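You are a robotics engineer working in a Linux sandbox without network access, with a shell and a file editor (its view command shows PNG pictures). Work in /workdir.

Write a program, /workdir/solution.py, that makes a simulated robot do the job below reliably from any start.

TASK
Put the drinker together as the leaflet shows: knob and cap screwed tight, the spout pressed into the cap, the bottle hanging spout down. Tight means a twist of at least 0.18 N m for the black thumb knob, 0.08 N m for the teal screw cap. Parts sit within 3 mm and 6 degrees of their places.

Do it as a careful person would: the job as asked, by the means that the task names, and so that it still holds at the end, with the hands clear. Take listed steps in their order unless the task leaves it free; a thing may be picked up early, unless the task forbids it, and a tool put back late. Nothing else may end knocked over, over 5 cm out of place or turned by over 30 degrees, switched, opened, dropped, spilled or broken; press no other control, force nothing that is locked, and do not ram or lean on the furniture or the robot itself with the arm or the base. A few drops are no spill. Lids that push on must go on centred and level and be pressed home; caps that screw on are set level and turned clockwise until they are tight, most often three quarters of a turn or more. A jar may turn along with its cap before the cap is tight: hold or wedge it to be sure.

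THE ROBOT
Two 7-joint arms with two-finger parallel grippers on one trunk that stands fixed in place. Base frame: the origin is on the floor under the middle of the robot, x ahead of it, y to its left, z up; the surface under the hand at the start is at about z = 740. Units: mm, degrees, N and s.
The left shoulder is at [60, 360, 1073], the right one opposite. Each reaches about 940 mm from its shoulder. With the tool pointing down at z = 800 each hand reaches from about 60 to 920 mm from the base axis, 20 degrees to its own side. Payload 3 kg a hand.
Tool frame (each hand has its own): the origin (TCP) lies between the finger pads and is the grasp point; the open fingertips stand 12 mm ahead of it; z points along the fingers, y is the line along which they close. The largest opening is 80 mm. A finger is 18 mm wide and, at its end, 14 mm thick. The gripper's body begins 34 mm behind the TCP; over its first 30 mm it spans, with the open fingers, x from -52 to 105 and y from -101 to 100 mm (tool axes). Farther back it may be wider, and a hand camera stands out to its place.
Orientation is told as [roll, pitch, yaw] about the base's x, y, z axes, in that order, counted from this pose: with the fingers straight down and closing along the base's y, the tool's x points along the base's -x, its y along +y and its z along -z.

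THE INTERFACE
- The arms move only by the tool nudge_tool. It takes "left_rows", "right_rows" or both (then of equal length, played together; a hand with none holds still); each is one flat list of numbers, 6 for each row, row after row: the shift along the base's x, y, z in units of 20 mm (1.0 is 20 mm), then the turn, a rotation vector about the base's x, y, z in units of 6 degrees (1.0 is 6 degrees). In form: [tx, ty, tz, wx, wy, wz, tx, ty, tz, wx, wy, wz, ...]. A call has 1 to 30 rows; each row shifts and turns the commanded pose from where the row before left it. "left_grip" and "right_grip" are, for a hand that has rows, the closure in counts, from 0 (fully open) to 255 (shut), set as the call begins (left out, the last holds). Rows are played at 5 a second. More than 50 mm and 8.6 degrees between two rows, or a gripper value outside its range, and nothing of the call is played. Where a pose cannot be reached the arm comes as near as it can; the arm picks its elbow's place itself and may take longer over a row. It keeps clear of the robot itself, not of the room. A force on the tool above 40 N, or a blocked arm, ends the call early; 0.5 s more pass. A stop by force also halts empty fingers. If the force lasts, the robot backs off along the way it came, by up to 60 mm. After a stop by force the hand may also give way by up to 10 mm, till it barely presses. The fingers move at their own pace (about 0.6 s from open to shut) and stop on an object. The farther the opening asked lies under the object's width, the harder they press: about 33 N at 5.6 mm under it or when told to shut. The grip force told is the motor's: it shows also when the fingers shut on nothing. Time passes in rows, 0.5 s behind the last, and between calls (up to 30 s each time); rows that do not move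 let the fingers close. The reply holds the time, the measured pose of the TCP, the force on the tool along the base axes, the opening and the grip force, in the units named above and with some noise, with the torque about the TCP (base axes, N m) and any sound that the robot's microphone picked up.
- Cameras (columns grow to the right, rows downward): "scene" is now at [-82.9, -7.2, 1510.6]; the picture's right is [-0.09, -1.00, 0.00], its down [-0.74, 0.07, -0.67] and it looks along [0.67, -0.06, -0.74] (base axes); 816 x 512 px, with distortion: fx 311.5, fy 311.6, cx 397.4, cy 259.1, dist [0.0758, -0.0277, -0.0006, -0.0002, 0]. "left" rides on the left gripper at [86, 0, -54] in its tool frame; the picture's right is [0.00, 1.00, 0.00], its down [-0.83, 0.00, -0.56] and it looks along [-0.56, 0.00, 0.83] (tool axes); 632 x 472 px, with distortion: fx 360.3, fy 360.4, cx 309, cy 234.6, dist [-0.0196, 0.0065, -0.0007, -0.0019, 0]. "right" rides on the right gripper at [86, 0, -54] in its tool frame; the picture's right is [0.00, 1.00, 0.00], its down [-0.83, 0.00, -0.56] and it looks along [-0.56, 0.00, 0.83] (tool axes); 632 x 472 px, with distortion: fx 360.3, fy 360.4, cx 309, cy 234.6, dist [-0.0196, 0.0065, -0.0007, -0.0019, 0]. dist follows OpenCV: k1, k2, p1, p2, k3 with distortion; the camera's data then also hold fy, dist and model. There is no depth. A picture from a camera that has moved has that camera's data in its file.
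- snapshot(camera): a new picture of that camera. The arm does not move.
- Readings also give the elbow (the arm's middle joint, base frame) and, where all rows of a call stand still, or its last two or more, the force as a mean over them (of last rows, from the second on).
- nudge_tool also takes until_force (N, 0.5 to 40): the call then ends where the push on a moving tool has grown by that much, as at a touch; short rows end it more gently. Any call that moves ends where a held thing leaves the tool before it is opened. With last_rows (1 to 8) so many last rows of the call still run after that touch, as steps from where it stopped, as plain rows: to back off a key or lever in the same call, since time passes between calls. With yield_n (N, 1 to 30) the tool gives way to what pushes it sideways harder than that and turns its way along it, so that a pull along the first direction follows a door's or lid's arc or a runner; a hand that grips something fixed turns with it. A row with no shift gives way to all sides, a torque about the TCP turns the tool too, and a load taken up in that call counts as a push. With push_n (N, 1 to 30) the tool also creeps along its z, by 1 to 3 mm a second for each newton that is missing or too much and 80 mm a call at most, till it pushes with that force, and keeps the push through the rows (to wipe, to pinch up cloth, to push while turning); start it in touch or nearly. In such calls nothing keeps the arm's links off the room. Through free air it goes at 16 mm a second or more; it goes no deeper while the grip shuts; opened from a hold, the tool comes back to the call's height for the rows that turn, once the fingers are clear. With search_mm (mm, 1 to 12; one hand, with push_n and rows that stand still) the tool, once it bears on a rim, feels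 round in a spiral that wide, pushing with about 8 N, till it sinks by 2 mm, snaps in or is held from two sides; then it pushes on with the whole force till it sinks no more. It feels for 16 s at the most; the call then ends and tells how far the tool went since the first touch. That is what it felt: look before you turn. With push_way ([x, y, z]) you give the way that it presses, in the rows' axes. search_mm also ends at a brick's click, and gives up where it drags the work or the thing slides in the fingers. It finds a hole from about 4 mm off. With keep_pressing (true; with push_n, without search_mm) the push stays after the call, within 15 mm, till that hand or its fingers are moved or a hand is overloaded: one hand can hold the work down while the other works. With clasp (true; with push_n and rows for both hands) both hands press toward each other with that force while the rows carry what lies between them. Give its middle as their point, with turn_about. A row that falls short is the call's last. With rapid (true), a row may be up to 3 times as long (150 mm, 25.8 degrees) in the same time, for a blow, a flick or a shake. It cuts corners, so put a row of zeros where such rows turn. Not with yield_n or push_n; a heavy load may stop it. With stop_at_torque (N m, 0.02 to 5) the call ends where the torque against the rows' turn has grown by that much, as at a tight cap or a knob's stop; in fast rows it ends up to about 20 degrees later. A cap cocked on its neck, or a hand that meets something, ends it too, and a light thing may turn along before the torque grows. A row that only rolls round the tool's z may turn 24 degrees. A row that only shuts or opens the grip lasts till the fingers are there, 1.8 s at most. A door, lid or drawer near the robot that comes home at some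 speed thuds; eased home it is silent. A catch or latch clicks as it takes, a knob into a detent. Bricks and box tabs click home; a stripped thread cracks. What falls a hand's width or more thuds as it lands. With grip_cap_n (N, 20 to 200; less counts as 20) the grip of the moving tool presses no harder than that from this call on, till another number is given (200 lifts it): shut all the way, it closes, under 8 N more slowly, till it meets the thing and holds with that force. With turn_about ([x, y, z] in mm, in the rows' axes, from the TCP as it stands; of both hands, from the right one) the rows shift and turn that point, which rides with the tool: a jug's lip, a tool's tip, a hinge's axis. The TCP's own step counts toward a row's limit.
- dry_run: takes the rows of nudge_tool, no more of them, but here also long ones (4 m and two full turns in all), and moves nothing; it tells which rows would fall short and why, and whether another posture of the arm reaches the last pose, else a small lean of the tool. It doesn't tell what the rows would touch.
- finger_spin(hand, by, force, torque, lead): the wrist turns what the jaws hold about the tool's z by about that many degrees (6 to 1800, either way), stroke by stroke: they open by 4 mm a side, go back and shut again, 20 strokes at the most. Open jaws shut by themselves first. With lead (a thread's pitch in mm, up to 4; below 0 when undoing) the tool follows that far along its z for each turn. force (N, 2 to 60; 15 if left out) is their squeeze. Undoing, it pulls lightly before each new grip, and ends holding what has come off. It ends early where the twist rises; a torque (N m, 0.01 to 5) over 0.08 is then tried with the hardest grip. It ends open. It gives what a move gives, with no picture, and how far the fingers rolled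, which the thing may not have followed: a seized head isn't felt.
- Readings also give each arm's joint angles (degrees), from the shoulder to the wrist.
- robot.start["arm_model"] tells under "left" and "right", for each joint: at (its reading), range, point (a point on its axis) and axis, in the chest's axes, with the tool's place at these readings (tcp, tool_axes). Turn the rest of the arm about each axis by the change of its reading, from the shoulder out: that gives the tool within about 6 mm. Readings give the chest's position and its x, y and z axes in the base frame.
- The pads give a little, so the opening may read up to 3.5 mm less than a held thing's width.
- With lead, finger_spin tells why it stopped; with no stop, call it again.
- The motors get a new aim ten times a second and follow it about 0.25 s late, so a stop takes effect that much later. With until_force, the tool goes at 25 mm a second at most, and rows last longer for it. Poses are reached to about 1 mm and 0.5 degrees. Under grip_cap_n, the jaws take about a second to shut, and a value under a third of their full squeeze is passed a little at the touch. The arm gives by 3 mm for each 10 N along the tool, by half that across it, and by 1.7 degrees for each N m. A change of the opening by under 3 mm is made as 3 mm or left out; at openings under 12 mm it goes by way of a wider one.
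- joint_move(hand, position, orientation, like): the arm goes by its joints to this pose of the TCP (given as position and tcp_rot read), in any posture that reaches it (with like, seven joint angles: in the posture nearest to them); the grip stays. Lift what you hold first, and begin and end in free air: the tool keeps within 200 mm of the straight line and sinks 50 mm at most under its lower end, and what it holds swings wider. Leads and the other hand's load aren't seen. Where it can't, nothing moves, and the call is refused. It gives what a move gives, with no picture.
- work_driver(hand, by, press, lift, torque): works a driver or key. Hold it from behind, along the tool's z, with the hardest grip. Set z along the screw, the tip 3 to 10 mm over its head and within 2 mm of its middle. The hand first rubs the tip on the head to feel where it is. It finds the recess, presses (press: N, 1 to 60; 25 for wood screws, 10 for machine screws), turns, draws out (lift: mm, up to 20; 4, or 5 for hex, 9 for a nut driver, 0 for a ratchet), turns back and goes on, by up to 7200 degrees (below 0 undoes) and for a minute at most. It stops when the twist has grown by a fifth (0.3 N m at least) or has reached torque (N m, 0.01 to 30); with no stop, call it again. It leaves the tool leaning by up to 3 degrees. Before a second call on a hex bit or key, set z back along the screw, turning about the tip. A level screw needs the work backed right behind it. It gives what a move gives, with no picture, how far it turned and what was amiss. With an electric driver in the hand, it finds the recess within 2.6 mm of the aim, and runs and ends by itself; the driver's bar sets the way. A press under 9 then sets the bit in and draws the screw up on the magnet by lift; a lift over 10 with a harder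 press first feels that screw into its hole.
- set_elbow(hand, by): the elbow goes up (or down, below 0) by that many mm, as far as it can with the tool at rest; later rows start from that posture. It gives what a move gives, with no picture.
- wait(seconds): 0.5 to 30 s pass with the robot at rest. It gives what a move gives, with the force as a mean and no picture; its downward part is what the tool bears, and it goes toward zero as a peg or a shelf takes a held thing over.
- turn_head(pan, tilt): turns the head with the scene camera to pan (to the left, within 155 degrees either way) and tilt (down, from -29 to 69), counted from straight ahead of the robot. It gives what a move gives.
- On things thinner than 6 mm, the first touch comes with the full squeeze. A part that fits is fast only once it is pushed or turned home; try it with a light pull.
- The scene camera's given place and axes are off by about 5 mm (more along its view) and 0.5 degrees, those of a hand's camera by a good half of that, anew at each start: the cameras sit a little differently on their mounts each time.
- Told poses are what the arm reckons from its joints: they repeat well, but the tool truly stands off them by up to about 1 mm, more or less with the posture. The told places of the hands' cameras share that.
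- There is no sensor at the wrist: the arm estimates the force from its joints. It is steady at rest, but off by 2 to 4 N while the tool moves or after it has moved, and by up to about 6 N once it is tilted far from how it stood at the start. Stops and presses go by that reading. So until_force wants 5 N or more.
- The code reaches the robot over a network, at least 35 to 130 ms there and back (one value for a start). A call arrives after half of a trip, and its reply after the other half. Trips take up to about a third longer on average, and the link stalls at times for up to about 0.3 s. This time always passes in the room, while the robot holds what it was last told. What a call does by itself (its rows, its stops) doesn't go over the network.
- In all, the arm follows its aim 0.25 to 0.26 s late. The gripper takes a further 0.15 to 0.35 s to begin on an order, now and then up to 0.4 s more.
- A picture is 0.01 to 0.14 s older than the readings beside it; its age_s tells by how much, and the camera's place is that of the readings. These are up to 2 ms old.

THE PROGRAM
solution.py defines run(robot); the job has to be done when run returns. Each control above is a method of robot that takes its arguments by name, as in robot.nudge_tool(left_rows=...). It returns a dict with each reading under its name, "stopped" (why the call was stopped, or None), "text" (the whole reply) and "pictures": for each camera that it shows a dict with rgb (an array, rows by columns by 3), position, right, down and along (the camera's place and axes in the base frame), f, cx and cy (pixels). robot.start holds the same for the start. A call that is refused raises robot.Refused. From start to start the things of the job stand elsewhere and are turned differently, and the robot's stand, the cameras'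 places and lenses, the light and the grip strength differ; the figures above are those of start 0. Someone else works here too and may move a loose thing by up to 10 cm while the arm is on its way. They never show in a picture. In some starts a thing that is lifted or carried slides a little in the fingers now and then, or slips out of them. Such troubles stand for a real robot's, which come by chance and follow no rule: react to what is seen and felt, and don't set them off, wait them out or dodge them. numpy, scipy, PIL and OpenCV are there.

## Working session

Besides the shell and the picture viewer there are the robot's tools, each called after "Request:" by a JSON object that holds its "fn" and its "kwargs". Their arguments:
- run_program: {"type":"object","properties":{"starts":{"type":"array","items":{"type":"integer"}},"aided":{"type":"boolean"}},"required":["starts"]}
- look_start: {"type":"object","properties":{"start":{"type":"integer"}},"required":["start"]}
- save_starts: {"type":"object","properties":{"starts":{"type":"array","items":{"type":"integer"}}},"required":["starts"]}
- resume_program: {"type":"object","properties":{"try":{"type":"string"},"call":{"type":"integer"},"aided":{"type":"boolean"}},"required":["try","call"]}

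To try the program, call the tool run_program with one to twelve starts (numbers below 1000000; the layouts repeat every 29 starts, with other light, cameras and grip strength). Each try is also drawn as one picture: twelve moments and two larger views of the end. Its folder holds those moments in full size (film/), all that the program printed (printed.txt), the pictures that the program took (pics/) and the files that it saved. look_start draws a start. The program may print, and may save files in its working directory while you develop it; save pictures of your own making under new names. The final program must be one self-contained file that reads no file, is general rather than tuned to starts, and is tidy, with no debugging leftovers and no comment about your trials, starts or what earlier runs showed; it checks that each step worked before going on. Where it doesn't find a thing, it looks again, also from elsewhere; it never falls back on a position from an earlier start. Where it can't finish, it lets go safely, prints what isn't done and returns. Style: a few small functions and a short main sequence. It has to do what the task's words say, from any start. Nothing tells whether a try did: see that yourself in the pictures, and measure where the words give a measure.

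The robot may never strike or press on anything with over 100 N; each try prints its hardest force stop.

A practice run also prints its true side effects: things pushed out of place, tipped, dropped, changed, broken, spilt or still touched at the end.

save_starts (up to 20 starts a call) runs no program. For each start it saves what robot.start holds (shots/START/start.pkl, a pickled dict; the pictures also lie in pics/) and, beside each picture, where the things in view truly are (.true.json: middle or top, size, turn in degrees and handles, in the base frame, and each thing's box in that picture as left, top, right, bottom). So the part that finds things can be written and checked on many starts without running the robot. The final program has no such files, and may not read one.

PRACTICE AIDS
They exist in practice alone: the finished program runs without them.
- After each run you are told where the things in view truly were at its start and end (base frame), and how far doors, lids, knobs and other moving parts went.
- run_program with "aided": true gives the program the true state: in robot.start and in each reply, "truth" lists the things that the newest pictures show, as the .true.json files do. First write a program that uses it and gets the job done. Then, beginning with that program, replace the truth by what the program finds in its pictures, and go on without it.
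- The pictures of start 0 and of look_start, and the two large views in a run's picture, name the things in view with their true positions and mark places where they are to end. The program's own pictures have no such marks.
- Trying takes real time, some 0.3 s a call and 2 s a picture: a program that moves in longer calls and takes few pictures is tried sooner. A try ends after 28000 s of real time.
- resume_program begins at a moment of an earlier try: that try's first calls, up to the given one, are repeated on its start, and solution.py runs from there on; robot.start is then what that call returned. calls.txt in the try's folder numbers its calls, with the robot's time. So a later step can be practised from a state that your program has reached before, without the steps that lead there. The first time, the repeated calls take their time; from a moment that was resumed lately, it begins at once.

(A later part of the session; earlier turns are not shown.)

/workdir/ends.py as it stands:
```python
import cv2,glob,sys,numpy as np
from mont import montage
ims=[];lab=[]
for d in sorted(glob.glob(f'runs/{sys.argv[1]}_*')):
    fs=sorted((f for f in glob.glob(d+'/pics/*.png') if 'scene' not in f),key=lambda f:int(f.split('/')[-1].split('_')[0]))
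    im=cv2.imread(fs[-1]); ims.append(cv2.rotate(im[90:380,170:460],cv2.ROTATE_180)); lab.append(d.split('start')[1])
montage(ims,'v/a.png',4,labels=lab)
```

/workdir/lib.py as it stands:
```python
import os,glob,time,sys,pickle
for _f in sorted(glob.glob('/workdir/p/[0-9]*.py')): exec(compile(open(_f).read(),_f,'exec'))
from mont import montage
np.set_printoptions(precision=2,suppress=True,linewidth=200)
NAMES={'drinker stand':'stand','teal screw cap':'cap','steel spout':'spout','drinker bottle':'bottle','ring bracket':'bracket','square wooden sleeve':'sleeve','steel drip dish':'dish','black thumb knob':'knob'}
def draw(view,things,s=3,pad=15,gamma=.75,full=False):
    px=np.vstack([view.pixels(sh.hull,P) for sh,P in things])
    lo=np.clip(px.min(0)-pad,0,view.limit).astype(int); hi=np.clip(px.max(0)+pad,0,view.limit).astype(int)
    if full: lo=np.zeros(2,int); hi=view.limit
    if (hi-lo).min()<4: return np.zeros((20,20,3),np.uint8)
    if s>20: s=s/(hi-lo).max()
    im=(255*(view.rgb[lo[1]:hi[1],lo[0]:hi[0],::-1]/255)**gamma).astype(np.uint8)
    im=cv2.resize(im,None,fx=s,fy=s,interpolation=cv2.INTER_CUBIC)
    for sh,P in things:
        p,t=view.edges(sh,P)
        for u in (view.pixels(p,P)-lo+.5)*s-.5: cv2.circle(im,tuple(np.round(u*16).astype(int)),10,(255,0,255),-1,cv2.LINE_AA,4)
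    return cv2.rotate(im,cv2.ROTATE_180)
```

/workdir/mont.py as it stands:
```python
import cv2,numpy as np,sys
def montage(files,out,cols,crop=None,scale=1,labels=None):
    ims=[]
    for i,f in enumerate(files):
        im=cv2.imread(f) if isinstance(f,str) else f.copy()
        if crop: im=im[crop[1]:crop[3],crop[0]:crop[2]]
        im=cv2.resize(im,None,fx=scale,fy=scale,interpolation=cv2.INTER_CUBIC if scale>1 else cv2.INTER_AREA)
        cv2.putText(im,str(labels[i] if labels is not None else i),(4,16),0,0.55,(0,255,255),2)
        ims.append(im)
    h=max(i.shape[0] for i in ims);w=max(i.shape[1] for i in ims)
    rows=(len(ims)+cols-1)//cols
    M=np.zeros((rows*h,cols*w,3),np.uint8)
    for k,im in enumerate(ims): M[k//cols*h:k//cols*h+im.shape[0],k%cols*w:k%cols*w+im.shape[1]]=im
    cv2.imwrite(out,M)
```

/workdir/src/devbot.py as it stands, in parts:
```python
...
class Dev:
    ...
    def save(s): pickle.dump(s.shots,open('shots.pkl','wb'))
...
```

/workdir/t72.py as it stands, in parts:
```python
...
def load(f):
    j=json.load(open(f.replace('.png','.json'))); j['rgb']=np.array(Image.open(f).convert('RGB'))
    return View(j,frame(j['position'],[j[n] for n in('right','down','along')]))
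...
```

```bash
cd /workdir && cat p/4_see.py p/3_chain.py
```

```text
# ---------------------------------------------------------------- pictures

# log(red / green) and log(blue / green), counted from the board's: mean, change with brightness, spread.
MATERIALS = {
    "green": ((-0.01, 0.00), (0.07, 0.09), (0.03, 0.03)),
    "pine": ((0.44, -0.27), (-0.09, 0.17), (0.04, 0.04)),
    "wood": ((0.59, -0.53), (-0.11, 0.25), (0.06, 0.10)),
    "grey": ((0.27, 0.07), (-0.01, 0.00), (0.05, 0.06)),
    "blue": ((0.07, 0.20), (0.08, 0.06), (0.05, 0.04)),
    "teal": ((-0.90, 0.08), (0.10, 0.07), (0.28, 0.06)),
    "red": ((0.95, -0.19), (-0.20, 0.02), (0.16, 0.08)),
}


def sample(image, pixels):
    return cv2.remap(image, pixels.astype(np.float32), None, cv2.INTER_LINEAR, borderMode=cv2.BORDER_REPLICATE)


class View:
    """A picture with the pose of its camera, that camera's colour of the board, and what stands in the way."""

    def __init__(self, picture, pose, green=None, screens=()):
        self.pose, self.green, self.screens = pose, green, list(screens)
        self.focal = np.array([picture["f"], picture.get("fy", picture["f"])])
        self.centre = np.array([picture["cx"], picture["cy"]])
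        self.dist = np.array(picture.get("dist", np.zeros(5)), float)
        self.rgb = np.asarray(picture["rgb"], np.float32)
        self.light = cv2.GaussianBlur(((self.rgb + 8) / 100) ** 2, (0, 0), 0.7)
        self.log = np.log(cv2.GaussianBlur(self.rgb, (0, 0), 1.0) + 6)
        self.limit = np.array(self.rgb.shape[1::-1]) - 1

    @property
    def eye(self):
        return self.pose[:3, 3]

    def project(self, pose, points):
        """Pixels of the points of a thing, given its pose in the camera's frame."""
        p = carry(pose, points)
        x, y = np.moveaxis(np.clip(p[..., :2] / np.maximum(p[..., 2:], 1), -1.6, 1.6), -1, 0)
        k1, k2, p1, p2, k3 = self.dist
        r = x * x + y * y
        gain = 1 + np.minimum(r, 2.5) * (k1 + np.minimum(r, 2.5) * (k2 + r * k3))
        bent = [x * gain + 2 * p1 * x * y + p2 * (r + 2 * x * x), y * gain + p1 * (r + 2 * y * y) + 2 * p2 * x * y]
        return np.stack(bent, -1) * self.focal + self.centre

    def pixels(self, points, pose=SAME):
        return self.project(inv(self.pose) @ pose, points)

    def points(self, pixels, height):
        """Where the pixels' rays meet a level plane."""
        flat = ((np.asarray(pixels, float) - self.centre) / self.focal).reshape(-1, 1, 2)
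        flat = cv2.undistortPoints(flat, np.eye(3), self.dist)[:, 0]
        rays = np.c_[flat, np.ones(len(flat))] @ self.pose[:3, :3].T
        return self.eye + rays * (height - self.eye[2]) / np.minimum(rays[:, 2:], -0.05)

    def inside(self, pixels):
        return ((pixels > 3) & (pixels < self.limit - 3)).all(-1)

    @cached_property
    def paints(self):
        """For each paint, how likely each pixel shows it."""
        log = self.log - np.float32(self.green)
        bright = log[..., 1]
        tint, noise = log[..., ::2] - bright[..., None], 1.2 * np.exp(-self.log[..., ::2])
        odds = {}
        for name, (mean, slope, spread) in MATERIALS.items():
            spread = np.hypot(np.float32(spread), noise)
            miss = norm((tint - np.float32(mean) - np.float32(slope) * np.maximum(bright, -1.4)[..., None]) / spread)
            odds[name] = (1 + miss ** 2 / 6) ** -4 / (spread[..., 0] * spread[..., 1])
        total = sum(odds.values()) + 0.02
        paints = {name: share / total for name, share in odds.items()}
        glare = np.clip((self.rgb.min(2) - 205) / 25, 0, 1)
        return dict(paints, black=paints["grey"] * np.clip(-0.2 - 2 * bright, 0, 1),
                    steel=np.maximum(paints["grey"] * np.clip(3.4 + 2 * bright, 0, 1), glare))

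    def covered(self):
        """A mask of the pixels that show the screens."""
        mask = np.zeros(self.rgb.shape[:2], np.uint8)
        for shape, pose in self.screens:
            for solid in shape.solids:
                if carry(inv(self.pose) @ pose, solid.hull)[:, 2].min() > 15:
                    cv2.fillConvexPoly(mask, cv2.convexHull(np.int32(self.pixels(solid.hull, pose).round())), 1)
        return cv2.dilate(mask, np.ones((5, 5))) > 0

    def evidence(self, shape):
        """One layer for each paint of the shape: 1 where a pixel has it, -1 where not, 0 behind the screens."""
        return np.dstack([2 * self.paints[name] - 1 for name in shape.paints]) * ~self.covered()[..., None]

    def stamp(self, shape, pose, scale):
        """The shape's paints as layers of a small picture, and the place of its corner."""
        points, paint = shape.skin
        order = np.argsort(-carry(inv(self.pose) @ pose, points)[:, 2])
        pixels = np.int32((self.pixels(points[order], pose) + 0.5) * scale + 1000) - 1000
        corner = pixels.min(0)
        labels = np.full((pixels.max(0) - corner + 1)[::-1], -1)
        labels[pixels[:, 1] - corner[1], pixels[:, 0] - corner[0]] = paint[order]
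        return np.float32(labels[..., None] == np.arange(len(shape.paints))), corner

    def edges(self, shape, pose):
        """The edge points of a shape that this camera can see, with their tangents."""
        points, tangents = shape.seen_edges(carry(inv(pose), self.eye[None])[0])
        seen = self.inside(self.pixels(points, pose))
        for screen, place in self.screens:
            seen &= ~screen.hides(carry(inv(place) @ pose, points), carry(inv(place), self.eye[None])[0])
        return points[seen], tangents[seen]

    def match(self, pose, points, tangents, reach):
        """For each edge point: its normal in the picture, the way along it to the best step, and how clear that is."""
        at = self.project(pose, points)
        along = self.project(pose, points + 0.2 * tangents) - at
        along /= norm(along)[:, None] + 1e-9
        normal = along[:, ::-1] * [1, -1]
        offsets = np.arange(-reach - 1, reach + 1.1, 0.5)
        line = at[:, None] + offsets[:, None] * normal[:, None]
        profile = sum(sample(self.light, line + k * along[:, None]) for k in (-1.5, 0, 1.5)) / 3
        slope = norm(profile[:, 2:] - profile[:, :-2])
        before, here, after = slope[:, :-2], slope[:, 1:-1], slope[:, 2:]
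        where = offsets[2:-2] + 0.25 * (before - after) / np.minimum(before - 2 * here + after, -1e-6)
        step = 10 * norm(profile[:, 3:-1] ** 0.25 - profile[:, 1:-3] ** 0.25)
        clear = step ** 2 / (step ** 2 + 0.35 ** 2) * ((here >= before) & (here > after))
        best = np.arange(len(at)), np.argmax(clear * step ** 0.3 * np.exp(-(where / reach) ** 2), 1)
        return normal, np.clip(where[best], -reach, reach), clear[best]


# ---------------------------------------------------------------- fitting shapes to pictures

Fit = namedtuple("Fit", "score pose")
FOUND, SURE_POINTS, REACHES = 0.2, 60, (7, 5, 4, 3, 2, 2)
AT_REST, UPRIGHT = [3, 3, 0.7, 3, 3, 10], [3, 3, 0.4, 0.1, 0.1, 10]


def best_of(fits):
    return max(fits, key=lambda fit: fit.score)


def adjust(sights, spread, reaches):
    """Fits numbers, of the given spread about zero, so that edges fall on steps in the pictures.

    A sight is a view, edge points with their tangents, and a function that gives for rows of the numbers the poses
    of the points in the camera's frame. Returns the numbers and the share of the edges that found a step.
    """
    spread = np.asarray(spread, float)
    x = np.zeros(len(spread))
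    for reach in reaches:
        matrix, vector, found, total = np.diag(spread ** -2), -x / spread ** 2, 0, 1e-9
        for view, (points, tangents), posed in sights:
            if len(points) > 2:
                poses = posed(x + 0.01 * np.eye(len(x) + 1, len(x)))
                normal, off, clear = view.match(poses[-1], points, tangents, reach)
                length = np.sin(np.radians(angle(unit(points - inv(poses[-1])[:3, 3]), unit(tangents))))
                moved = view.project(poses, points)
                jac = np.sum((moved[:-1] - moved[-1]) * normal, 2) / 0.01
                weight = length * clear / (1 + (off / (0.35 * reach)) ** 2) * min(1, SURE_POINTS / length.sum())
                matrix, vector = matrix + (jac * weight) @ jac.T, vector + (jac * weight) @ off
                found, total = found + length @ (clear * np.exp(-(off / 1.2) ** 2)), total + length.sum()
        x = x + np.linalg.solve(matrix, vector)
    return x, found / total


def refine(shape, pose, views, spread, axes=SAME, reaches=REACHES):
    """The pose whose edges fit the views best; spread is its freedom along and about the axes."""
    pivot = frame(shape.middle(pose), axes[:3, :3].T)

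    def posed(x, view=None):
        return (inv(view.pose) @ pivot if view else pivot) @ twists(x) @ inv(pivot) @ pose

    x, share = adjust([(view, view.edges(shape, pose), partial(posed, view=view)) for view in views], spread, reaches)
    return Fit(share, posed(x[None])[0])


class Colours:
    """Compares the colours in a view with a shape's, at a scale that suits the shape near a given point."""

    def __init__(self, view, shape, point):
        self.view, self.shape = view, shape
        self.scale = min(1.0, norm(point - view.eye) / view.focal[0] / (1.1 * shape.step))
        layers = cv2.resize(view.evidence(shape), None, fx=self.scale, fy=self.scale, interpolation=cv2.INTER_AREA)
        self.layers = np.pad(np.atleast_3d(layers), ((1, 1), (1, 1), (0, 0)))

    def cut(self, pose, margin):
        """The shape's stamp, and the evidence under it and a margin round it."""
        stamp, corner = self.view.stamp(self.shape, pose, self.scale)
        rows, columns = (np.clip(np.arange(-margin, size + margin) + first + 1, 0, limit - 1)
                         for size, first, limit in zip(stamp.shape, corner[::-1], self.layers.shape))
        return stamp, self.layers[rows][:, columns]

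    def slide(self, pose):
        """The best sum of evidence within the shape's own size, and the way there in pixels."""
        margin = int(0.8 * self.shape.size / self.shape.step)
        stamp, window = self.cut(pose, margin)
        _, total, _, at = cv2.minMaxLoc(cv2.matchTemplate(np.ascontiguousarray(window), stamp, cv2.TM_CCORR))
        return total, np.subtract(at, margin) / self.scale

    def fill(self, pose):
        """1 if the shape at this pose has its colours all over and none of them around it, 0 if it has them nowhere."""
        stamp, window = self.cut(pose, 4)
        stamp = np.pad(stamp, ((4, 4), (4, 4), (0, 0)))
        inner, outer = (cv2.dilate(stamp.max(2), np.ones((n, n))) for n in (3, 9))
        spill = np.mean(np.maximum(window[outer > inner].max(1), 0))
        return (0.5 + 0.5 * np.sum(window * stamp) / stamp.sum()) * (1 - 0.8 * spill)


def settle(shape, pose, stand):
    """Lets a shape down onto the table, the board or the stand's base."""
    x, y, z = np.abs(carry(inv(stand) @ pose, shape.probes) + [0, 0, 1000]).T
    ground = np.select([(x < 60) & (y < 50), (x < BOARD_SIZE[0] / 2 - 2) & (y < BOARD_SIZE[1] / 2 - 2)],
                       [BASE_TOP, 0], -BOARD_THICKNESS)
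    return shift(z=(ground + 1000 - z).max()) @ pose


def patches(view, shape, stand, count):
    """Pixels in the middle of the patches on the table that have the shape's main paint."""
    width = int(0.8 * shape.size * view.focal[0] / (view.eye[2] - stand[2, 3])) | 1
    paint = np.maximum(view.evidence(shape)[..., 0], 0)
    blobs = cv2.blur(paint, (width, width)) - cv2.blur(paint, (4 * width, 4 * width))
    for _ in range(4 * count):
        _, strength, _, pixel = cv2.minMaxLoc(blobs)
        if strength < 0.06 or not count:
            return
        cv2.circle(blobs, pixel, 2 * width, 0, -1)
        x, y, _ = carry(inv(stand), view.points([pixel], stand[2, 3]))[0]
        if -180 < x < 300 and abs(y) < 480:
            count -= 1
            yield np.array(pixel, float)


def guesses(view, shape, lies, pixel, stand, count):
    """The resting poses near a pixel that agree best with the colours there; above 0, most of the colours do."""
    point = view.points([pixel], stand[2, 3] + shape.mid[2])[0]
    colours, found = Colours(view, shape, point), []
    for lie in lies:
        pose = settle(shape, shift(*point - shape.middle(lie)) @ lie, stand)
        total, way = colours.slide(pose)
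        target = view.pixels(shape.middle(pose)[None]) + way
        for _ in range(2):
            middle = shape.middle(pose)
            pose = settle(shape, shift(*view.points(target, middle[2])[0] - middle) @ pose, stand)
        found.append(Fit(total, pose))
    ranked = sorted(found, key=lambda fit: -fit.score)
    usual = [fit for fit in ranked[count:] if fit.pose[2, 2] > 0.9 * lies[0][2, 2] > 0.5]
    inverted = [fit for fit in ranked[count:] if fit.pose[2, 2] < -0.99]
    return ranked[:count] + usual[:2] + inverted[:1]


def judge(shape, poses, views, spread, axes=SAME, reaches=REACHES):
    """Refines each pose; returns the one whose edges and colours agree best with the views."""
    best = Fit(0.0, None)
    for pose in poses:
        share, pose = refine(shape, pose, views, spread, axes, reaches)
        if share > 0.8 * best.score:
            share, pose = refine(shape, pose, views, spread, axes, (3, 2, 2))
            fills = [Colours(view, shape, shape.middle(pose)).fill(pose) for view in views]
            best = best_of([best, Fit(share * max(fills), pose)])
    return best


def judge_resting(part, poses, views, stand):
    """The best of the poses of a part. One that is unusual, afloat or, worse, sunk in the ground counts for less."""
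    best = Fit(0.0, None)
    for pose in poses:
        plumb = abs(pose[2, 2]) > 0.999 and len(part.twins) > 1
        score, pose = judge(part.shape, [pose], views, UPRIGHT if plumb else AT_REST)
        if pose is not None:
            sunk = (settle(part.shape, pose, stand)[2, 3] - pose[2, 3]) / (1.6 if plumb else 4)
            usual = np.abs((pose @ part.twins)[:, 2, 2] - part.rests[0][2, 2]).min() < 0.3
            score *= (1 if usual else 0.85) * (1 - (0.45 if plumb and sunk > 0 else 0.25) * (1 - np.exp(-sunk ** 2)))
            best = best_of([best, Fit(score, pose)])
    return best


def find(part, views, stand):
    """Searches the views for a part that rests on the table."""
    fits = [fit for view in views for pixel in patches(view, part.shape, stand, 4)
            for fit in guesses(view, part.shape, part.rests, pixel, stand, 4)]
    return judge_resting(part, [fit.pose for fit in [fit for fit in fits if fit.score > 0] or fits], views, stand)


def in_hand(shape, tool, grasp, views):
    """The pose of a held shape: about where the grasp had it, unless it has clearly slid or swung."""
    pad, inside = tool @ shift(z=3), shift(z=-3) @ inv(grasp)
    still = judge(shape, [pad @ inside], views, [0.15, 0.1, 0.15, 0.2, 0.4, 0.2], tool)
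    moves = [SAME, shift(z=5), shift(z=-5), shift(z=11), shift(x=6), shift(x=-6)]
    for swings in (6, -6, 14, -14), range(-100, 101, 10):
        moves += [turn(y=swing) for swing in swings]
        slid = judge(shape, pad @ moves @ inside, views, [2.5, 0.6, 2.5, 2, 5, 0.4], tool, (16, 12, 9, *REACHES))
        if max(slid.score, still.score) > FOUND:
            break
    return slid if slid.score > (1.55 if shape.size < 30 else 1.25) * still.score else still


def pad_edges(opening, grown=0.0):
    """Points and tangents along the edges of the finger pads that a hand's camera sees."""
    mirror = np.array([[[1, 1, 1]], [[1, -1, 1]]])
    points = np.linspace(PAD_EDGES[:, 0], PAD_EDGES[:, 1], 8).reshape(-1, 3)
    tangents = np.tile(PAD_EDGES[:, 1] - PAD_EDGES[:, 0], (8, 1)) / 10
    points = points + grown * (points - PAD_MIDDLE) + [0, opening / 2, 0]
    return np.vstack(points * mirror), np.vstack(tangents * mirror)


def find_pads(sightings):
    """How far a hand's camera sits off its told place, from views of the hand's own pads: (view, tool, opening)."""
    grid = np.stack(np.meshgrid(*[np.arange(-14, 15) * step for step in (0.7, 0.7, 1.1)]), -1).reshape(-1, 1, 3)
    contrast = 0
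    for view, tool, opening in sightings:
        dark, bright = (carry(inv(view.pose) @ tool, pad_edges(opening, grown)[0]) + grid for grown in (-0.1, 0.1))
        dark, bright = (sample(view.log[..., 1], view.project(SAME, points)) for points in (dark, bright))
        contrast += np.tanh(bright - dark).sum(1)
    start = shift(*grid[np.argmax(contrast), 0])
    sights = [(view, pad_edges(opening), lambda x, seen=start @ inv(view.pose) @ tool: twists(x) @ seen)
              for view, tool, opening in sightings]
    x, share = adjust(sights, [2, 2, 2, 0.1, 0.1, 0.1], (4, 3, 2, 2))
    return Fit(share, inv(twists(x[None])[0] @ start))


def calibrate(sightings, views, stand):
    """The remaining error of a camera's mount, and the stand's pose, from views of the pads and of the stand."""
    def on_hand(seen):
        return lambda x: twists(x[:, :6]) @ seen

    def on_table(view):
        return lambda x: twists(x[:, :6]) @ inv(view.pose) @ stand @ twists(x[:, 6:])

    sights = 4 * [(view, pad_edges(opening), on_hand(inv(view.pose) @ tool)) for view, tool, opening in sightings]
    sights += [(view, view.edges(shape, stand), on_table(view)) for view in views for shape in (STAND, BOARD)]
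    x, _ = adjust(sights, [1, 1, 1, 0.2, 0.2, 0.2, 4, 4, 2, 0.01, 0.01, 1], (9, 7, 5, 4, 3, 3, 2, 2))
    mount, move = twists(x.reshape(2, 6))
    return inv(mount), stand @ move


def board_green(view, stand):
    """The board's colour in its better lit parts."""
    pixels = view.pixels(np.stack(np.meshgrid(range(-130, 131, 10), range(-370, 371, 10), 0), -1).reshape(-1, 3), stand)
    colours = sample(view.log, pixels[None])[0][view.inside(pixels)]
    if len(colours) < 300:
        raise Trouble("the board is not in view")
    greenness = colours[:, 1] - colours[:, 0]
    colours = colours[greenness > np.percentile(greenness, 75) - 0.15]
    return np.median(colours[np.argsort(colours[:, 1])[len(colours) // 2:-len(colours) // 10]], 0)


def find_board(view):
    """Roughly, the pose of the board's top: where a rectangle of its size covers most green."""
    greenness = view.log[..., 1] - view.log[..., 0]
    mask = np.float32(greenness > np.median(greenness) + 0.15)
    grid = np.stack(np.meshgrid(np.arange(-500, 500, 4.0), np.arange(-800, 800, 4.0), 0), -1)[:, :, 0]
    fits = []
    for yaw in range(-25, 26):
        place = shift(600, 0, TABLE_HEIGHT + BOARD_THICKNESS / 2) @ turn(z=yaw)
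        shares = cv2.blur(sample(mask, view.pixels(grid, place)), (BOARD_SIZE // 4).tolist())
        _, share, _, (column, row) = cv2.minMaxLoc(cv2.blur(shares, (7, 7)))
        fits.append(Fit(share, place @ shift(*grid[row, column, :2], BOARD_THICKNESS / 2)))
    return best_of(fits)


def find_stand(views, board):
    """The stand in the board's middle, with its post at either end."""
    poses = [board @ shift(x, y) @ way for x in (-14, 0, 14) for y in (-12, 0, 12) for way in yaws(180)]
    poses = [refine(STAND, pose, views, [9, 9, 1, 0.01, 0.01, 1], reaches=(10, 8, 6, 4, 3)) for pose in poses]
    return judge(STAND, [best_of(poses).pose], views, [3, 3, 1, 0.01, 0.01, 0.5])


def find_leaflet(views, stand):
    """The leaflet's face, from the line on which it meets the table behind the board, or None."""
    x, y = np.meshgrid(np.arange(155, 280, 2.0), np.arange(-450, 450, 2.0))
    grid = carry(stand, np.dstack([x, y, 0 * x - BOARD_THICKNESS]))
    paper = [sample(view.paints["steel"], view.pixels(grid)) * view.inside(view.pixels(grid)) for view in views]
    paper = np.uint8(cv2.blur(np.max(paper, 0), (3, 3)) > 0.5)
    outlines, _ = cv2.findContours(paper, cv2.RETR_EXTERNAL, cv2.CHAIN_APPROX_NONE)
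    areas = [cv2.contourArea(outline) for outline in outlines]
    large = [outline for outline, area in zip(outlines, areas) if area > 0.3 * max(areas)]
    if not large:
        return None
    corners = cv2.approxPolyDP(cv2.convexHull(np.vstack(large)), 1.5, True)[:, 0]
    corners = grid[corners[:, 1], corners[:, 0]]
    sides = [(a, b) for a, b in zip(corners, np.roll(corners, 1, 0)) if b[1] > a[1] + 60 or a[1] > b[1] + 60]
    back = corners[:, 0].max() - 10
    sides = [sorted(side, key=lambda end: end[1]) for side in sides if max(side[0][0], side[1][0]) < back]
    if not sides:
        return None
    a, b = max(sides, key=lambda side: norm(side[0] - side[1]))
    return shift(*(a + b) / 2) @ turn(z=np.degrees(np.arctan2(a[0] - b[0], b[1] - a[1]))) @ turn(y=LEAFLET_LEAN)


# ---------------------------------------------------------------- the arms' kinematics

EASY_POSTURE = np.array([10.0, 0, 0, 120, 0, 60, -45])
LEAST_WRIST_BEND = 8


class Chain:
    """Forward and inverse kinematics of one arm, for many poses at once."""

    def __init__(self, model, chest):
        self.zero, self.range = np.array(model["at"]), np.array(model["range"])
        self.range[5, 0] = LEAST_WRIST_BEND
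        self.points = carry(chest, np.array(model["point"]))
        self.axes = unit(np.array(model["axis"]) @ chest[:3, :3].T)
        self.tool = chest @ frame(model["tcp"], model["tool_axes"])

    def forward(self, joints):
        """The tool's poses, and a point and the direction of each joint's axis."""
        pose, points, axes = np.tile(SAME, (len(joints), 1, 1)), [], []
        for point, axis, by in zip(self.points, self.axes, (joints - self.zero).T):
            points.append(carry(pose, point[None])[:, 0])
            axes.append(pose[:, :3, :3] @ axis)
            step = np.tile(SAME, (len(joints), 1, 1))
            step[:, :3, :3] = Rotation.from_rotvec(by[:, None] * axis, degrees=True).as_matrix()
            step[:, :3, 3] = point - step[:, :3, :3] @ point
            pose = pose @ step
        return pose @ self.tool, np.stack(points, 1), np.stack(axes, 1)

    def solve(self, poses):
        """Joint angles, and how many degrees they keep from their limits (-1: out of reach)."""
        seeds = np.tile(EASY_POSTURE, (2, len(poses), 1))
        seeds[..., 6] += [[-70], [70]]
        joints, room = self.approach(np.vstack([poses, poses]), np.vstack(seeds))
        best = np.arange(len(poses)) + len(poses) * np.argmax(room.reshape(2, -1), 0)
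        return joints[best], room[best]

    def approach(self, poses, joints, rounds=50):
        """As solve, but starting from the given joint angles."""
        low, high = self.range.T
        for n in range(rounds):
            now, points, axes = self.forward(joints)
            swing = rotvec(poses[:, :3, :3] @ now[:, :3, :3].swapaxes(1, 2))
            miss = np.hstack([(poses - now)[:, :3, 3] / 300, np.radians(swing)])
            jac = np.concatenate([np.cross(axes, now[:, None, :3, 3] - points) / 300, axes], 2)
            wish = np.maximum(low + 30 - joints, 0) - np.maximum(joints - high + 30, 0)
            wish[:, 2] -= 0.3 * joints[:, 2]
            wish *= 0.5 * (n < rounds - 12) * (np.arange(7) < 6)
            rest = np.degrees(miss) - np.einsum("nji,nj->ni", jac, wish)
            step = wish + np.einsum("nij,nj->ni", jac @ inv(jac.swapaxes(1, 2) @ jac + 2e-3 * np.eye(6)), rest)
            joints = np.clip(joints + step / np.maximum(1, np.abs(step).max(1) / 20)[:, None], low, high)
        return joints, np.where(norm(miss) < 0.003, np.minimum(joints - low, high - joints).min(1), -1)
```

```bash
cd /workdir && cat p/1_geo.py; ls runs/051_start851/pics | grep png | tr '\n' ' '; cat mock.py | head -80
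```

```text
"""Puts the drinker together: dish, sleeve, bracket, knob, cap, spout, and the bottle hung spout down.

The parts are found by their colours and measured by fitting their edges in the hand cameras' pictures.
Grasps are chosen against a model of everything on the table. Units: mm, degrees, N and N m.
"""
from collections import namedtuple
from functools import cached_property, lru_cache, partial

import cv2
import numpy as np
from scipy.spatial.transform import Rotation


class Trouble(Exception):
    """A step did not work as planned."""


class Refusal(Trouble):
    """The robot would not do what it was told."""


# ---------------------------------------------------------------- poses (4 x 4)

def shift(x=0.0, y=0.0, z=0.0):
    pose = np.eye(4)
    pose[:3, 3] = x, y, z
    return pose


def turn(x=0.0, y=0.0, z=0.0):
    """A turn by the rotation vector (x, y, z)."""
    pose = np.eye(4)
    pose[:3, :3] = cv2.Rodrigues(np.radians([x, y, z], dtype=float))[0]
    return pose


def twists(sixes):
    """Poses from rows of a shift and a rotation vector."""
    poses = np.tile(SAME, (len(sixes), 1, 1))
    poses[:, :3, :3], poses[:, :3, 3] = Rotation.from_rotvec(sixes[:, 3:], degrees=True).as_matrix(), sixes[:, :3]
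    return poses


def frame(origin, axes):
    pose = shift(*origin)
    pose[:3, :3] = Rotation.from_matrix(np.transpose(axes)).as_matrix()
    return pose


def carry(pose, points):
    return points @ pose[..., :3, :3].swapaxes(-1, -2) + pose[..., None, :3, 3]


def rotvec(pose):
    return Rotation.from_matrix(pose[..., :3, :3]).as_rotvec(degrees=True)


def roll_pitch_yaw(pose):
    yaw = np.degrees(np.arctan2(pose[1, 0], pose[0, 0]))
    rest = turn(z=-yaw) @ pose
    return [*np.degrees(np.arctan2([-rest[1, 2], -rest[2, 0]], [rest[1, 1], rest[0, 0]])).tolist(), float(yaw)]


def angle(a, b):
    return np.degrees(np.arccos(np.clip(np.sum(a * b, -1), -1, 1)))


def norm(v):
    return np.sqrt(np.einsum("...i,...i", v, v))


def unit(v):
    return v / norm(v)[..., None]


def yaws(step):
    return np.array([turn(z=yaw) for yaw in range(0, 360, step)])


inv = np.linalg.inv
UP = np.array([0.0, 0.0, 1.0])
SAME, DOWN = np.eye(4), turn(y=180)


# ---------------------------------------------------------------- shapes

class Box:
    def __init__(self, z0, z1, hx, hy, x=0.0, y=0.0):
        self.mid, self.half = np.array([x, y, (z0 + z1) / 2]), np.array([hx, hy, (z1 - z0) / 2])
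        self.hull = self.mid + self.half * [[x, y, z] for z in (-1, 1) for y in (-1, 1) for x in (-1, 1)]

    def distance(self, p):
        q = np.abs(p - self.mid) - self.half
        return norm(np.maximum(q, 0)) + np.minimum(np.maximum(np.maximum(q[..., 0], q[..., 1]), q[..., 2]), 0)

    def edges(self, step):
        """Yields the points and the tangents of each edge."""
        for k, tangent in enumerate(np.eye(3)):
            n = max(2, int(2 * self.half[k] / step))
            for corner in self.hull[self.hull[:, k] < self.mid[k]]:
                along = 2 * self.half[k] * (np.arange(n) + 0.5) / n
                yield corner + along[:, None] * tangent, np.tile(tangent, (n, 1))

    def outline(self, step, eye):
        return []


class Round:
    """A cylinder along z."""

    def __init__(self, z0, z1, radius, x=0.0, y=0.0):
        self.z0, self.z1, self.radius, self.foot = z0, z1, radius, np.array([x, y, 0.0])
        self.hull = np.vstack([self.at(z, np.arange(16) * np.pi / 8) for z in (z0, z1)])

    def at(self, z, a):
        return self.foot + np.stack(np.broadcast_arrays(self.radius * np.cos(a), self.radius * np.sin(a), z), -1)

    def distance(self, p):
        side = norm(p[..., :2] - self.foot[:2]) - self.radius
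        end = np.maximum(self.z0 - p[..., 2], p[..., 2] - self.z1)
        return np.sqrt(np.maximum(side, 0) ** 2 + np.maximum(end, 0) ** 2) + np.minimum(np.maximum(side, end), 0)

    def edges(self, step):
        a = np.linspace(0, 2 * np.pi, max(8, int(2 * np.pi * self.radius / step)), endpoint=False)
        for z in (self.z0, self.z1):
            yield self.at(z, a), np.stack([-np.sin(a), np.cos(a), 0 * a], -1)

    def outline(self, step, eye):
        """Yields the two lines along which an eye sees the mantle end."""
        n = max(2, int((self.z1 - self.z0) / step))
        z = self.z0 + (self.z1 - self.z0) * (np.arange(n) + 0.5) / n
        x, y, _ = eye - self.foot
        for side in (-1, 1) if np.hypot(x, y) > self.radius else ():
            yield self.at(z, np.arctan2(y, x) + side * np.arccos(self.radius / np.hypot(x, y))), np.tile(UP, (n, 1))


class Shape:
    """Solids, given by their paint, less holes. Edges are sampled `step` mm apart."""

    def __init__(self, step, holes=(), **paints):
        self.step, self.holes, self.paints = step, list(holes), paints
        self.solids = sum(paints.values(), [])
        self.hull = np.vstack([solid.hull for solid in self.solids])
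        self.mid = (self.hull.min(0) + self.hull.max(0)) / 2
        self.size = norm(self.hull - self.mid).max()
        self.probes = np.vstack([self.hull] + [points for solid in self.solids
                                               for points, _ in solid.edges(3 * step + 2)])

    def distance(self, p, solids=None):
        d = np.min([solid.distance(p) for solid in solids or self.solids], 0)
        return np.max([d] + [-hole.distance(p) for hole in self.holes], 0)

    def middle(self, pose):
        return carry(pose, self.mid[None])[..., 0, :]

    @cached_property
    def creases(self):
        edges = [edge for piece in self.solids + self.holes for edge in piece.edges(self.step)]
        points, tangents = (np.vstack(column) for column in zip(*edges))
        u = np.where(np.abs(tangents[:, 2:]) > 0.5, [1.0, 0, 0], UP)
        a = (np.arange(16)[:, None, None] + 0.5) * np.pi / 8
        solid = (self.distance(points + 0.3 * (np.cos(a) * u + np.sin(a) * np.cross(tangents, u))) < 0).sum(0)
        return points[solid % 8 != 0], tangents[solid % 8 != 0]

    @cached_property
    def skin(self):
        """Points all over the surface, and the number of each one's paint."""
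        step = 0.7 * self.step
        ranges = [np.arange(low + step / 2, high, step) for low, high in zip(self.hull.min(0), self.hull.max(0))]
        grid = np.stack(np.meshgrid(*ranges), -1).reshape(-1, 3)
        points = grid[np.abs(self.distance(grid) + 0.4 * step) < 0.6 * step]
        return points, np.argmin([self.distance(points, solids) for solids in self.paints.values()], 0)

    def hides(self, points, eye):
        """Which points lie behind the shape, as seen from the eye."""
        way = norm(eye - points)
        ray = (eye - points) / way[:, None]
        middle = np.sum((self.mid - points) * ray, 1)
        t, end = np.maximum(middle - self.size, 0.4), np.minimum(middle + self.size, way - 35)
        hit = np.zeros(len(points), bool)
        todo = np.flatnonzero(norm(points + middle[:, None] * ray - self.mid) < self.size)
        for n in range(40):
            todo = todo[~hit[todo] & (t[todo] < end[todo])]
            if not len(todo):
                break
            d = self.distance(points[todo] + t[todo, None] * ray[todo])
            hit[todo] = d < -0.08
            t[todo] += np.maximum(d, 0.4 + 0.1 * n)
        return hit

    def seen_edges(self, eye):
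        lines = [line for solid in self.solids for line in solid.outline(self.step, eye)]
        points, tangents = (np.vstack(column) for column in zip(self.creases, *lines))
        seen = ~self.hides(points, eye)
        return points[seen], tangents[seen]

    def gap(self, poses, other, place, far=30.0):
        """The distance, up to `far`, from this shape at each of its poses to another shape."""
        local, gap = inv(place) @ poses, np.full(len(poses), far)
        near = self.distance(other.middle(inv(local))) < other.size + far
        if near.any():
            gap[near] = np.minimum(other.distance(carry(local[near], self.probes)).min(1),
                                   self.distance(carry(inv(local[near]), other.probes)).min(1))
        return np.minimum(gap, far)
000_left.png 000_right.png 000_scene.png 003_scene.png 008_left.png 011_left.png 016_right.png 020_right.png 025_left.png 029_left.png 033_left.png 038_right.png 042_right.png 046_right.png 051_left.png 055_right.png 060_left.png 064_left.png 071_left.png 078_left.png 084_left.png 094_left.png 097_left.png 101_left.png 104_right.png 109_left.png 112_left.png 118_left.png 125_left.png 128_right.png 133_left.png 137_left.png 144_left.png 147_right.png 152_left.png 156_left.png 163_left.png 166_right.png 171_left.png 175_left.png 182_left.png 185_right.png 189_left.png 194_left.png 201_left.png 204_right.png 208_left.png 213_left.png 219_left.png 223_right.png 227_left.png 232_left.png 239_left.png 242_right.png 246_left.png 252_left.png 258_left.png 262_right.png 266_left.png 270_left.png 277_left.png 280_right.png 284_left.png 290_left.png 296_left.png 299_right.png 304_left.png 307_left.png 312_left.png 316_right.png 321_left.png 326_left.png 332_left.png 335_right.png 339_left.png 343_left.png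 350_left.png 353_right.png 358_left.png 363_left.png 370_left.png 373_right.png 377_left.png 382_left.png """mock.py first last: the motion logic on random layouts with ideal perception"""
exec(open("/workdir/lib.py").read())
import traceback
START=pickle.load(open('bench/cell133.pk','rb'))['start']
class Fake:
    class Refused(Exception): pass
    def __init__(s): s.start=dict(START); s.r=dict(START); s.notes=[]; s.width=None; s.n=0
    def put(s,side,P,like):
        arm=s.cell.arms[side=='right']; j,room=arm.chain.approach(P[None],np.array([like],float),30)
        if room[0]<0: s.notes.append(f'unreach {side} {P[:3,3].round()} {np.round(roll_pitch_yaw(P@DOWN))} in {[f.name for f in traceback.extract_stack()[-7:-3]]}')
        if abs(P[1,3]-s.cell.stand[1,3])>545: s.notes.append(f'T:wall {P[1,3]-s.cell.stand[1,3]:.0f}')
        s.r[side+'_position']=P[:3,3].tolist(); s.r[side+'_tcp_rot']=roll_pitch_yaw(P@DOWN); s.r[side+'_joint angles']=j[0].tolist()
    def reply(s,stopped=None): s.n+=1; return dict(s.r,stopped=stopped,heard='snap')
    def joint_move(s,hand,position,orientation,like):
        s.put(hand,frame(position,Rotation.from_euler('xyz',orientation,degrees=True).as_matrix().T)@DOWN,like); return s.reply()
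    def nudge_tool(s,**k):
        side='left' if 'left_rows' in k else 'right'; arm=s.cell.arms[side=='right']
        w=np.reshape(k[side+'_rows'],(-1,6)).sum(0)*[20,20,20,6,6,6]
        if np.abs(w).max()>0:
            P=arm.pose; Q=turn(*w[3:])@P; Q[:3,3]=P[:3,3]+w[:3]; s.put(side,Q,arm.read('joint angles'))
        if side+'_grip' in k: g=k[side+'_grip']; s.r[side+'_opening']=s.width if g==255 else 80*(1-g/255)
        return s.reply()
    def finger_spin(s,hand,**k): s.r[hand+'_opening']=s.width+13; return s.reply('twist')
    def wait(s,**k): return s.reply()
class V:
    def __init__(s,eye): s.eye=eye; s.screens=[None,None]
Arm.look=lambda s:V((s.pose@CAMERA)[:3,3])
judge=lambda shape,poses,*a,**k:Fit(1,poses[0])
refine=lambda shape,pose,*a,**k:Fit(1,pose)
in_hand=lambda shape,tool,grasp,views:Fit(1,tool@inv(grasp))
find_loose_parts=lambda *a:None
measure=lambda cell,name,views:Fit(1,settle(SHAPES[name],cell.places[name],cell.stand))
_clasp=clasp
def clasp(arm,name,grasp,pose): arm.cell.robot.width=grasp.width-1; _clasp(arm,name,grasp,pose)
_re=rearrange
def rearrange(cell,name,*a): cell.robot.notes.append('re-'+name); _re(cell,name,*a)
def _ti(s,m): Exception.__init__(s,m); ROB.notes.append('T:'+m)
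Trouble.__init__=_ti
def layout(seed):
    rng=np.random.default_rng(seed); S=shift(rng.choice([473,523,523,573,573,623,623,673]),rng.choice([-90,-40,10,60,110]),757)
    P=dict(floor=S,fixtures=S,stand=S,leaflet=S@shift(rng.uniform(195,225),rng.uniform(-100,100),-17)@turn(z=rng.uniform(-8,8))@turn(y=LEAFLET_LEAN))
    span=dict(bracket=(-100,360),sleeve=(-190,350),bottle=(-320,170),dish=(-110,330),knob=(-50,340),cap=(-300,130),spout=(-330,60))
    for n,(a,b) in span.items():
        while 1:
            lie=turn(z=rng.uniform(0,360))@((SAME if seed%2 and seed>=100 else turn(y=90)) if n=='spout' else turn(y=-18) if n=='bracket' else SAME)
            p=settle(SHAPES[n],S@shift(rng.uniform(-140,140),rng.uniform(a,b),0)@shift(*-SHAPES[n].middle(lie))@lie,S)
            if all(SHAPES[n].gap(p[None],SHAPES[m],q)[0]>(12 if m in('fixtures','stand') else 25) for m,q in P.items() if m!='floor'): P[n]=p; break
    return P
def one(seed):
    global ROB
    ROB=Fake(); cell=ROB.cell=Cell(ROB); cell.places=layout(seed); t=time.time()
    todo=list(STEPS)[1:]; import io,contextlib
    with contextlib.redirect_stdout(io.StringIO()):
        for a in cell.arms: a.park()
        while todo and persist(cell,STEPS[todo[0]]): todo.pop(0)
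    from collections import Counter
    print(seed,cell.stand[:2,3],'OK' if not todo else 'FAIL '+todo[0],ROB.n,f'{time.time()-t:.0f}s',dict(Counter(ROB.notes)) or '',flush=True)
    return cell
if __name__=='__main__':
    for seed in range(int(sys.argv[1]),int(sys.argv[2])):
        try: one(seed)
        except Exception: print(seed,traceback.format_exc()[-400:])
```

```bash
cd /workdir && python3 -c "
from PIL import Image
fs=['094_left','097_left','101_left','109_left','112_left','133_left']
im=Image.new('RGB',(632*3,472*2))
for i,f in enumerate(fs): im.paste(Image.open(f'runs/051_start851/pics/{f}.png'),(632*(i%3),472*(i//3)))
im.save('v/a.png')"; cat lib.py | head -40; ls runs | grep -E "start(10|39|68|97|126|213|242|271|300|329|416|503|532)$"; python3 -c "print(851%29)"
```

```text
import os,glob,time,sys,pickle
for _f in sorted(glob.glob('/workdir/p/[0-9]*.py')): exec(compile(open(_f).read(),_f,'exec'))
from mont import montage
np.set_printoptions(precision=2,suppress=True,linewidth=200)
NAMES={'drinker stand':'stand','teal screw cap':'cap','steel spout':'spout','drinker bottle':'bottle','ring bracket':'bracket','square wooden sleeve':'sleeve','steel drip dish':'dish','black thumb knob':'knob'}
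def draw(view,things,s=3,pad=15,gamma=.75,full=False):
    px=np.vstack([view.pixels(sh.hull,P) for sh,P in things])
    lo=np.clip(px.min(0)-pad,0,view.limit).astype(int); hi=np.clip(px.max(0)+pad,0,view.limit).astype(int)
    if full: lo=np.zeros(2,int); hi=view.limit
    if (hi-lo).min()<4: return np.zeros((20,20,3),np.uint8)
    if s>20: s=s/(hi-lo).max()
    im=(255*(view.rgb[lo[1]:hi[1],lo[0]:hi[0],::-1]/255)**gamma).astype(np.uint8)
    im=cv2.resize(im,None,fx=s,fy=s,interpolation=cv2.INTER_CUBIC)
    for sh,P in things:
        p,t=view.edges(sh,P)
        for u in (view.pixels(p,P)-lo+.5)*s-.5: cv2.circle(im,tuple(np.round(u*16).astype(int)),10,(255,0,255),-1,cv2.LINE_AA,4)
    return cv2.rotate(im,cv2.ROTATE_180)
008_start10
014_start68
025_start97
028_start126
031_start242
035_start416
10
```

View /workdir/v/a.png

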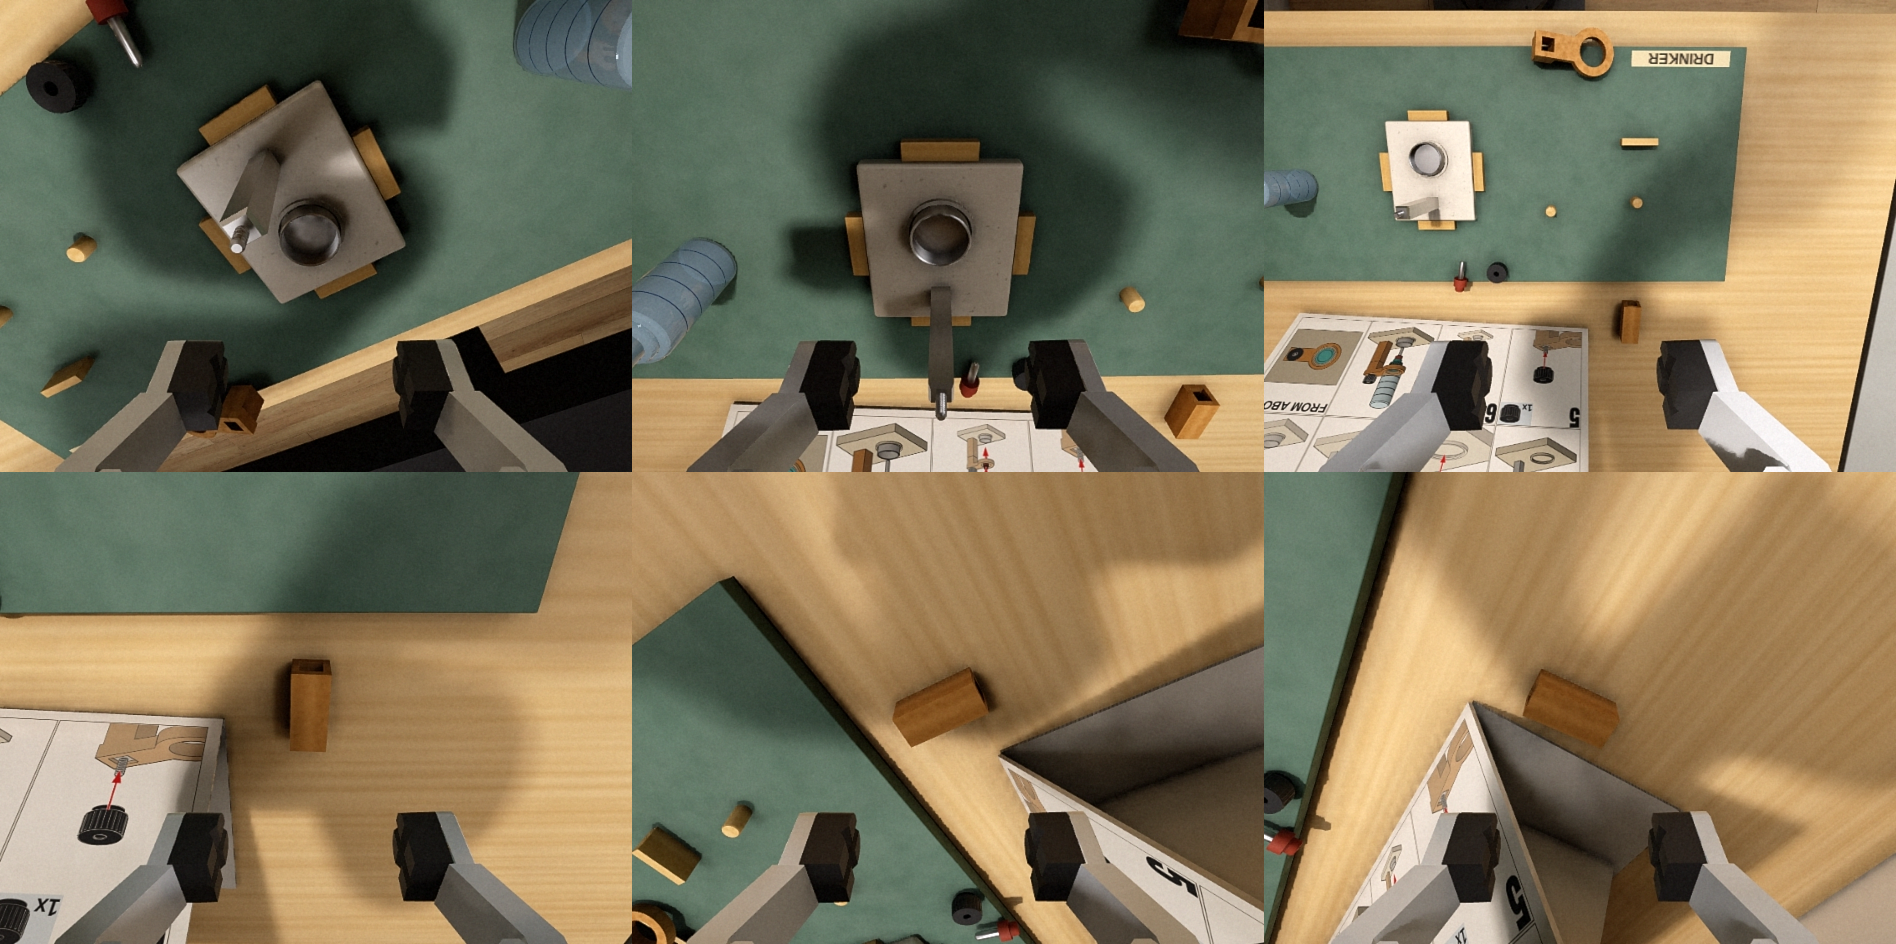

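```bash
cd /workdir && ls shots | wc -l; ls shots/619 shots/619/pics; python3 -c "
import json
for t in json.load(open('shots/619/pics/000_scene.true.json')) if isinstance(json.load(open('shots/619/pics/000_scene.true.json')),list) else json.load(open('shots/619/pics/000_scene.true.json')).get('things',[]): print(t)
"; head -c 600 shots/619/pics/000_scene.true.json; nproc; ls bench | head -30; grep -l "no longer where" runs/*/printed.txt | wc -l
```

```text
109
2
022_start0.pkl
022_start28.pkl
022_start32.pkl
024_start0.pkl
024_start28.pkl
024_start32.pkl
024_start36.pkl
024_start37.pkl
024_start41.pkl
025_start92.pkl
026_start107.pkl
026_start112.pkl
026_start114.pkl
026_start115.pkl
026_start119.pkl
027_start127.pkl
cell133.pk
45ls: cannot access 'shots/619': No such file or directory
ls: cannot access 'shots/619/pics': No such file or directory
Traceback (most recent call last):
  File "<string>", line 3, in <module>
    for t in json.load(open('shots/619/pics/000_scene.true.json')) if isinstance(json.load(open('shots/619/pics/000_scene.true.json')),list) else json.load(open('shots/619/pics/000_scene.true.json')).get('things',[]): print(t)
                                                                                           ~~~~^^^^^^^^^^^^^^^^^^^^^^^^^^^^^^^^^^^^^^
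FileNotFoundError: [Errno 2] No such file or directory: 'shots/619/pics/000_scene.true.json'
head: cannot open 'shots/619/pics/000_scene.true.json' for reading: No such file or directory
```

```bash
cd /workdir && python3 ends.py 051 && python3 t62.py 051
```

```text
051_start841 0.55 0.74 bracket yaw -0.6 ring [-16.1  -0.2 101.8] bottle off [ 0.3 -0.6 -0. ] tilt 0.2
051_start843 0.51 0.76 bracket yaw -0.1 ring [-15.7   0.2 102.1] bottle off [-0.4  0.5 -1.5] tilt 0.1
051_start845 0.44 0.58 bracket yaw -0.8 ring [-16.1  -0.3 101.7] bottle off [ 1.  -1.7 -2. ] tilt 0.1
051_start847 0.52 0.78 bracket yaw -0.0 ring [-15.6   0.  103.2] bottle off [ 1.  -0.7  0.4] tilt 0.3
051_start849 0.51 0.63 bracket yaw -0.2 ring [-15.9  -0.1 102.5] bottle off [ 0.1 -0.3 -1. ] tilt 0.4
051_start851 0.11 0.10 bracket yaw 1.0 ring [-15.8   0.1 102.8] bottle off [-0.7 -0.3  0.6] tilt 0.7
051_start853 0.53 0.62 bracket yaw -1.0 ring [-15.9   0.  101.8] bottle off [ 1.  -0.6 -0.2] tilt 0.7
051_start857 0.57 0.77 bracket yaw -0.2 ring [-15.8  -0.1 102.4] bottle off [ 0.4 -0.3 -0.4] tilt 0.2
051_start861 0.52 0.51 bracket yaw -0.3 ring [-16.   -0.4 101.7] bottle off [ 0.6 -0.2  0. ] tilt 0.4
051_start863 0.43 0.66 bracket yaw 0.3 ring [-15.7  -0.6 102.9] bottle off [0.3 0.2 0. ] tilt 0.4
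051_start866 0.46 0.75 bracket yaw -0.1 ring [-15.8   0.  101.2] bottle off [ 0.5 -0.5 -3.7] tilt 0.3
051_start869 0.49 0.51 bracket yaw -1.0 ring [-15.9   0.4 101.4] bottle off [-0.3  0.3 -1.7] tilt 0.4
```

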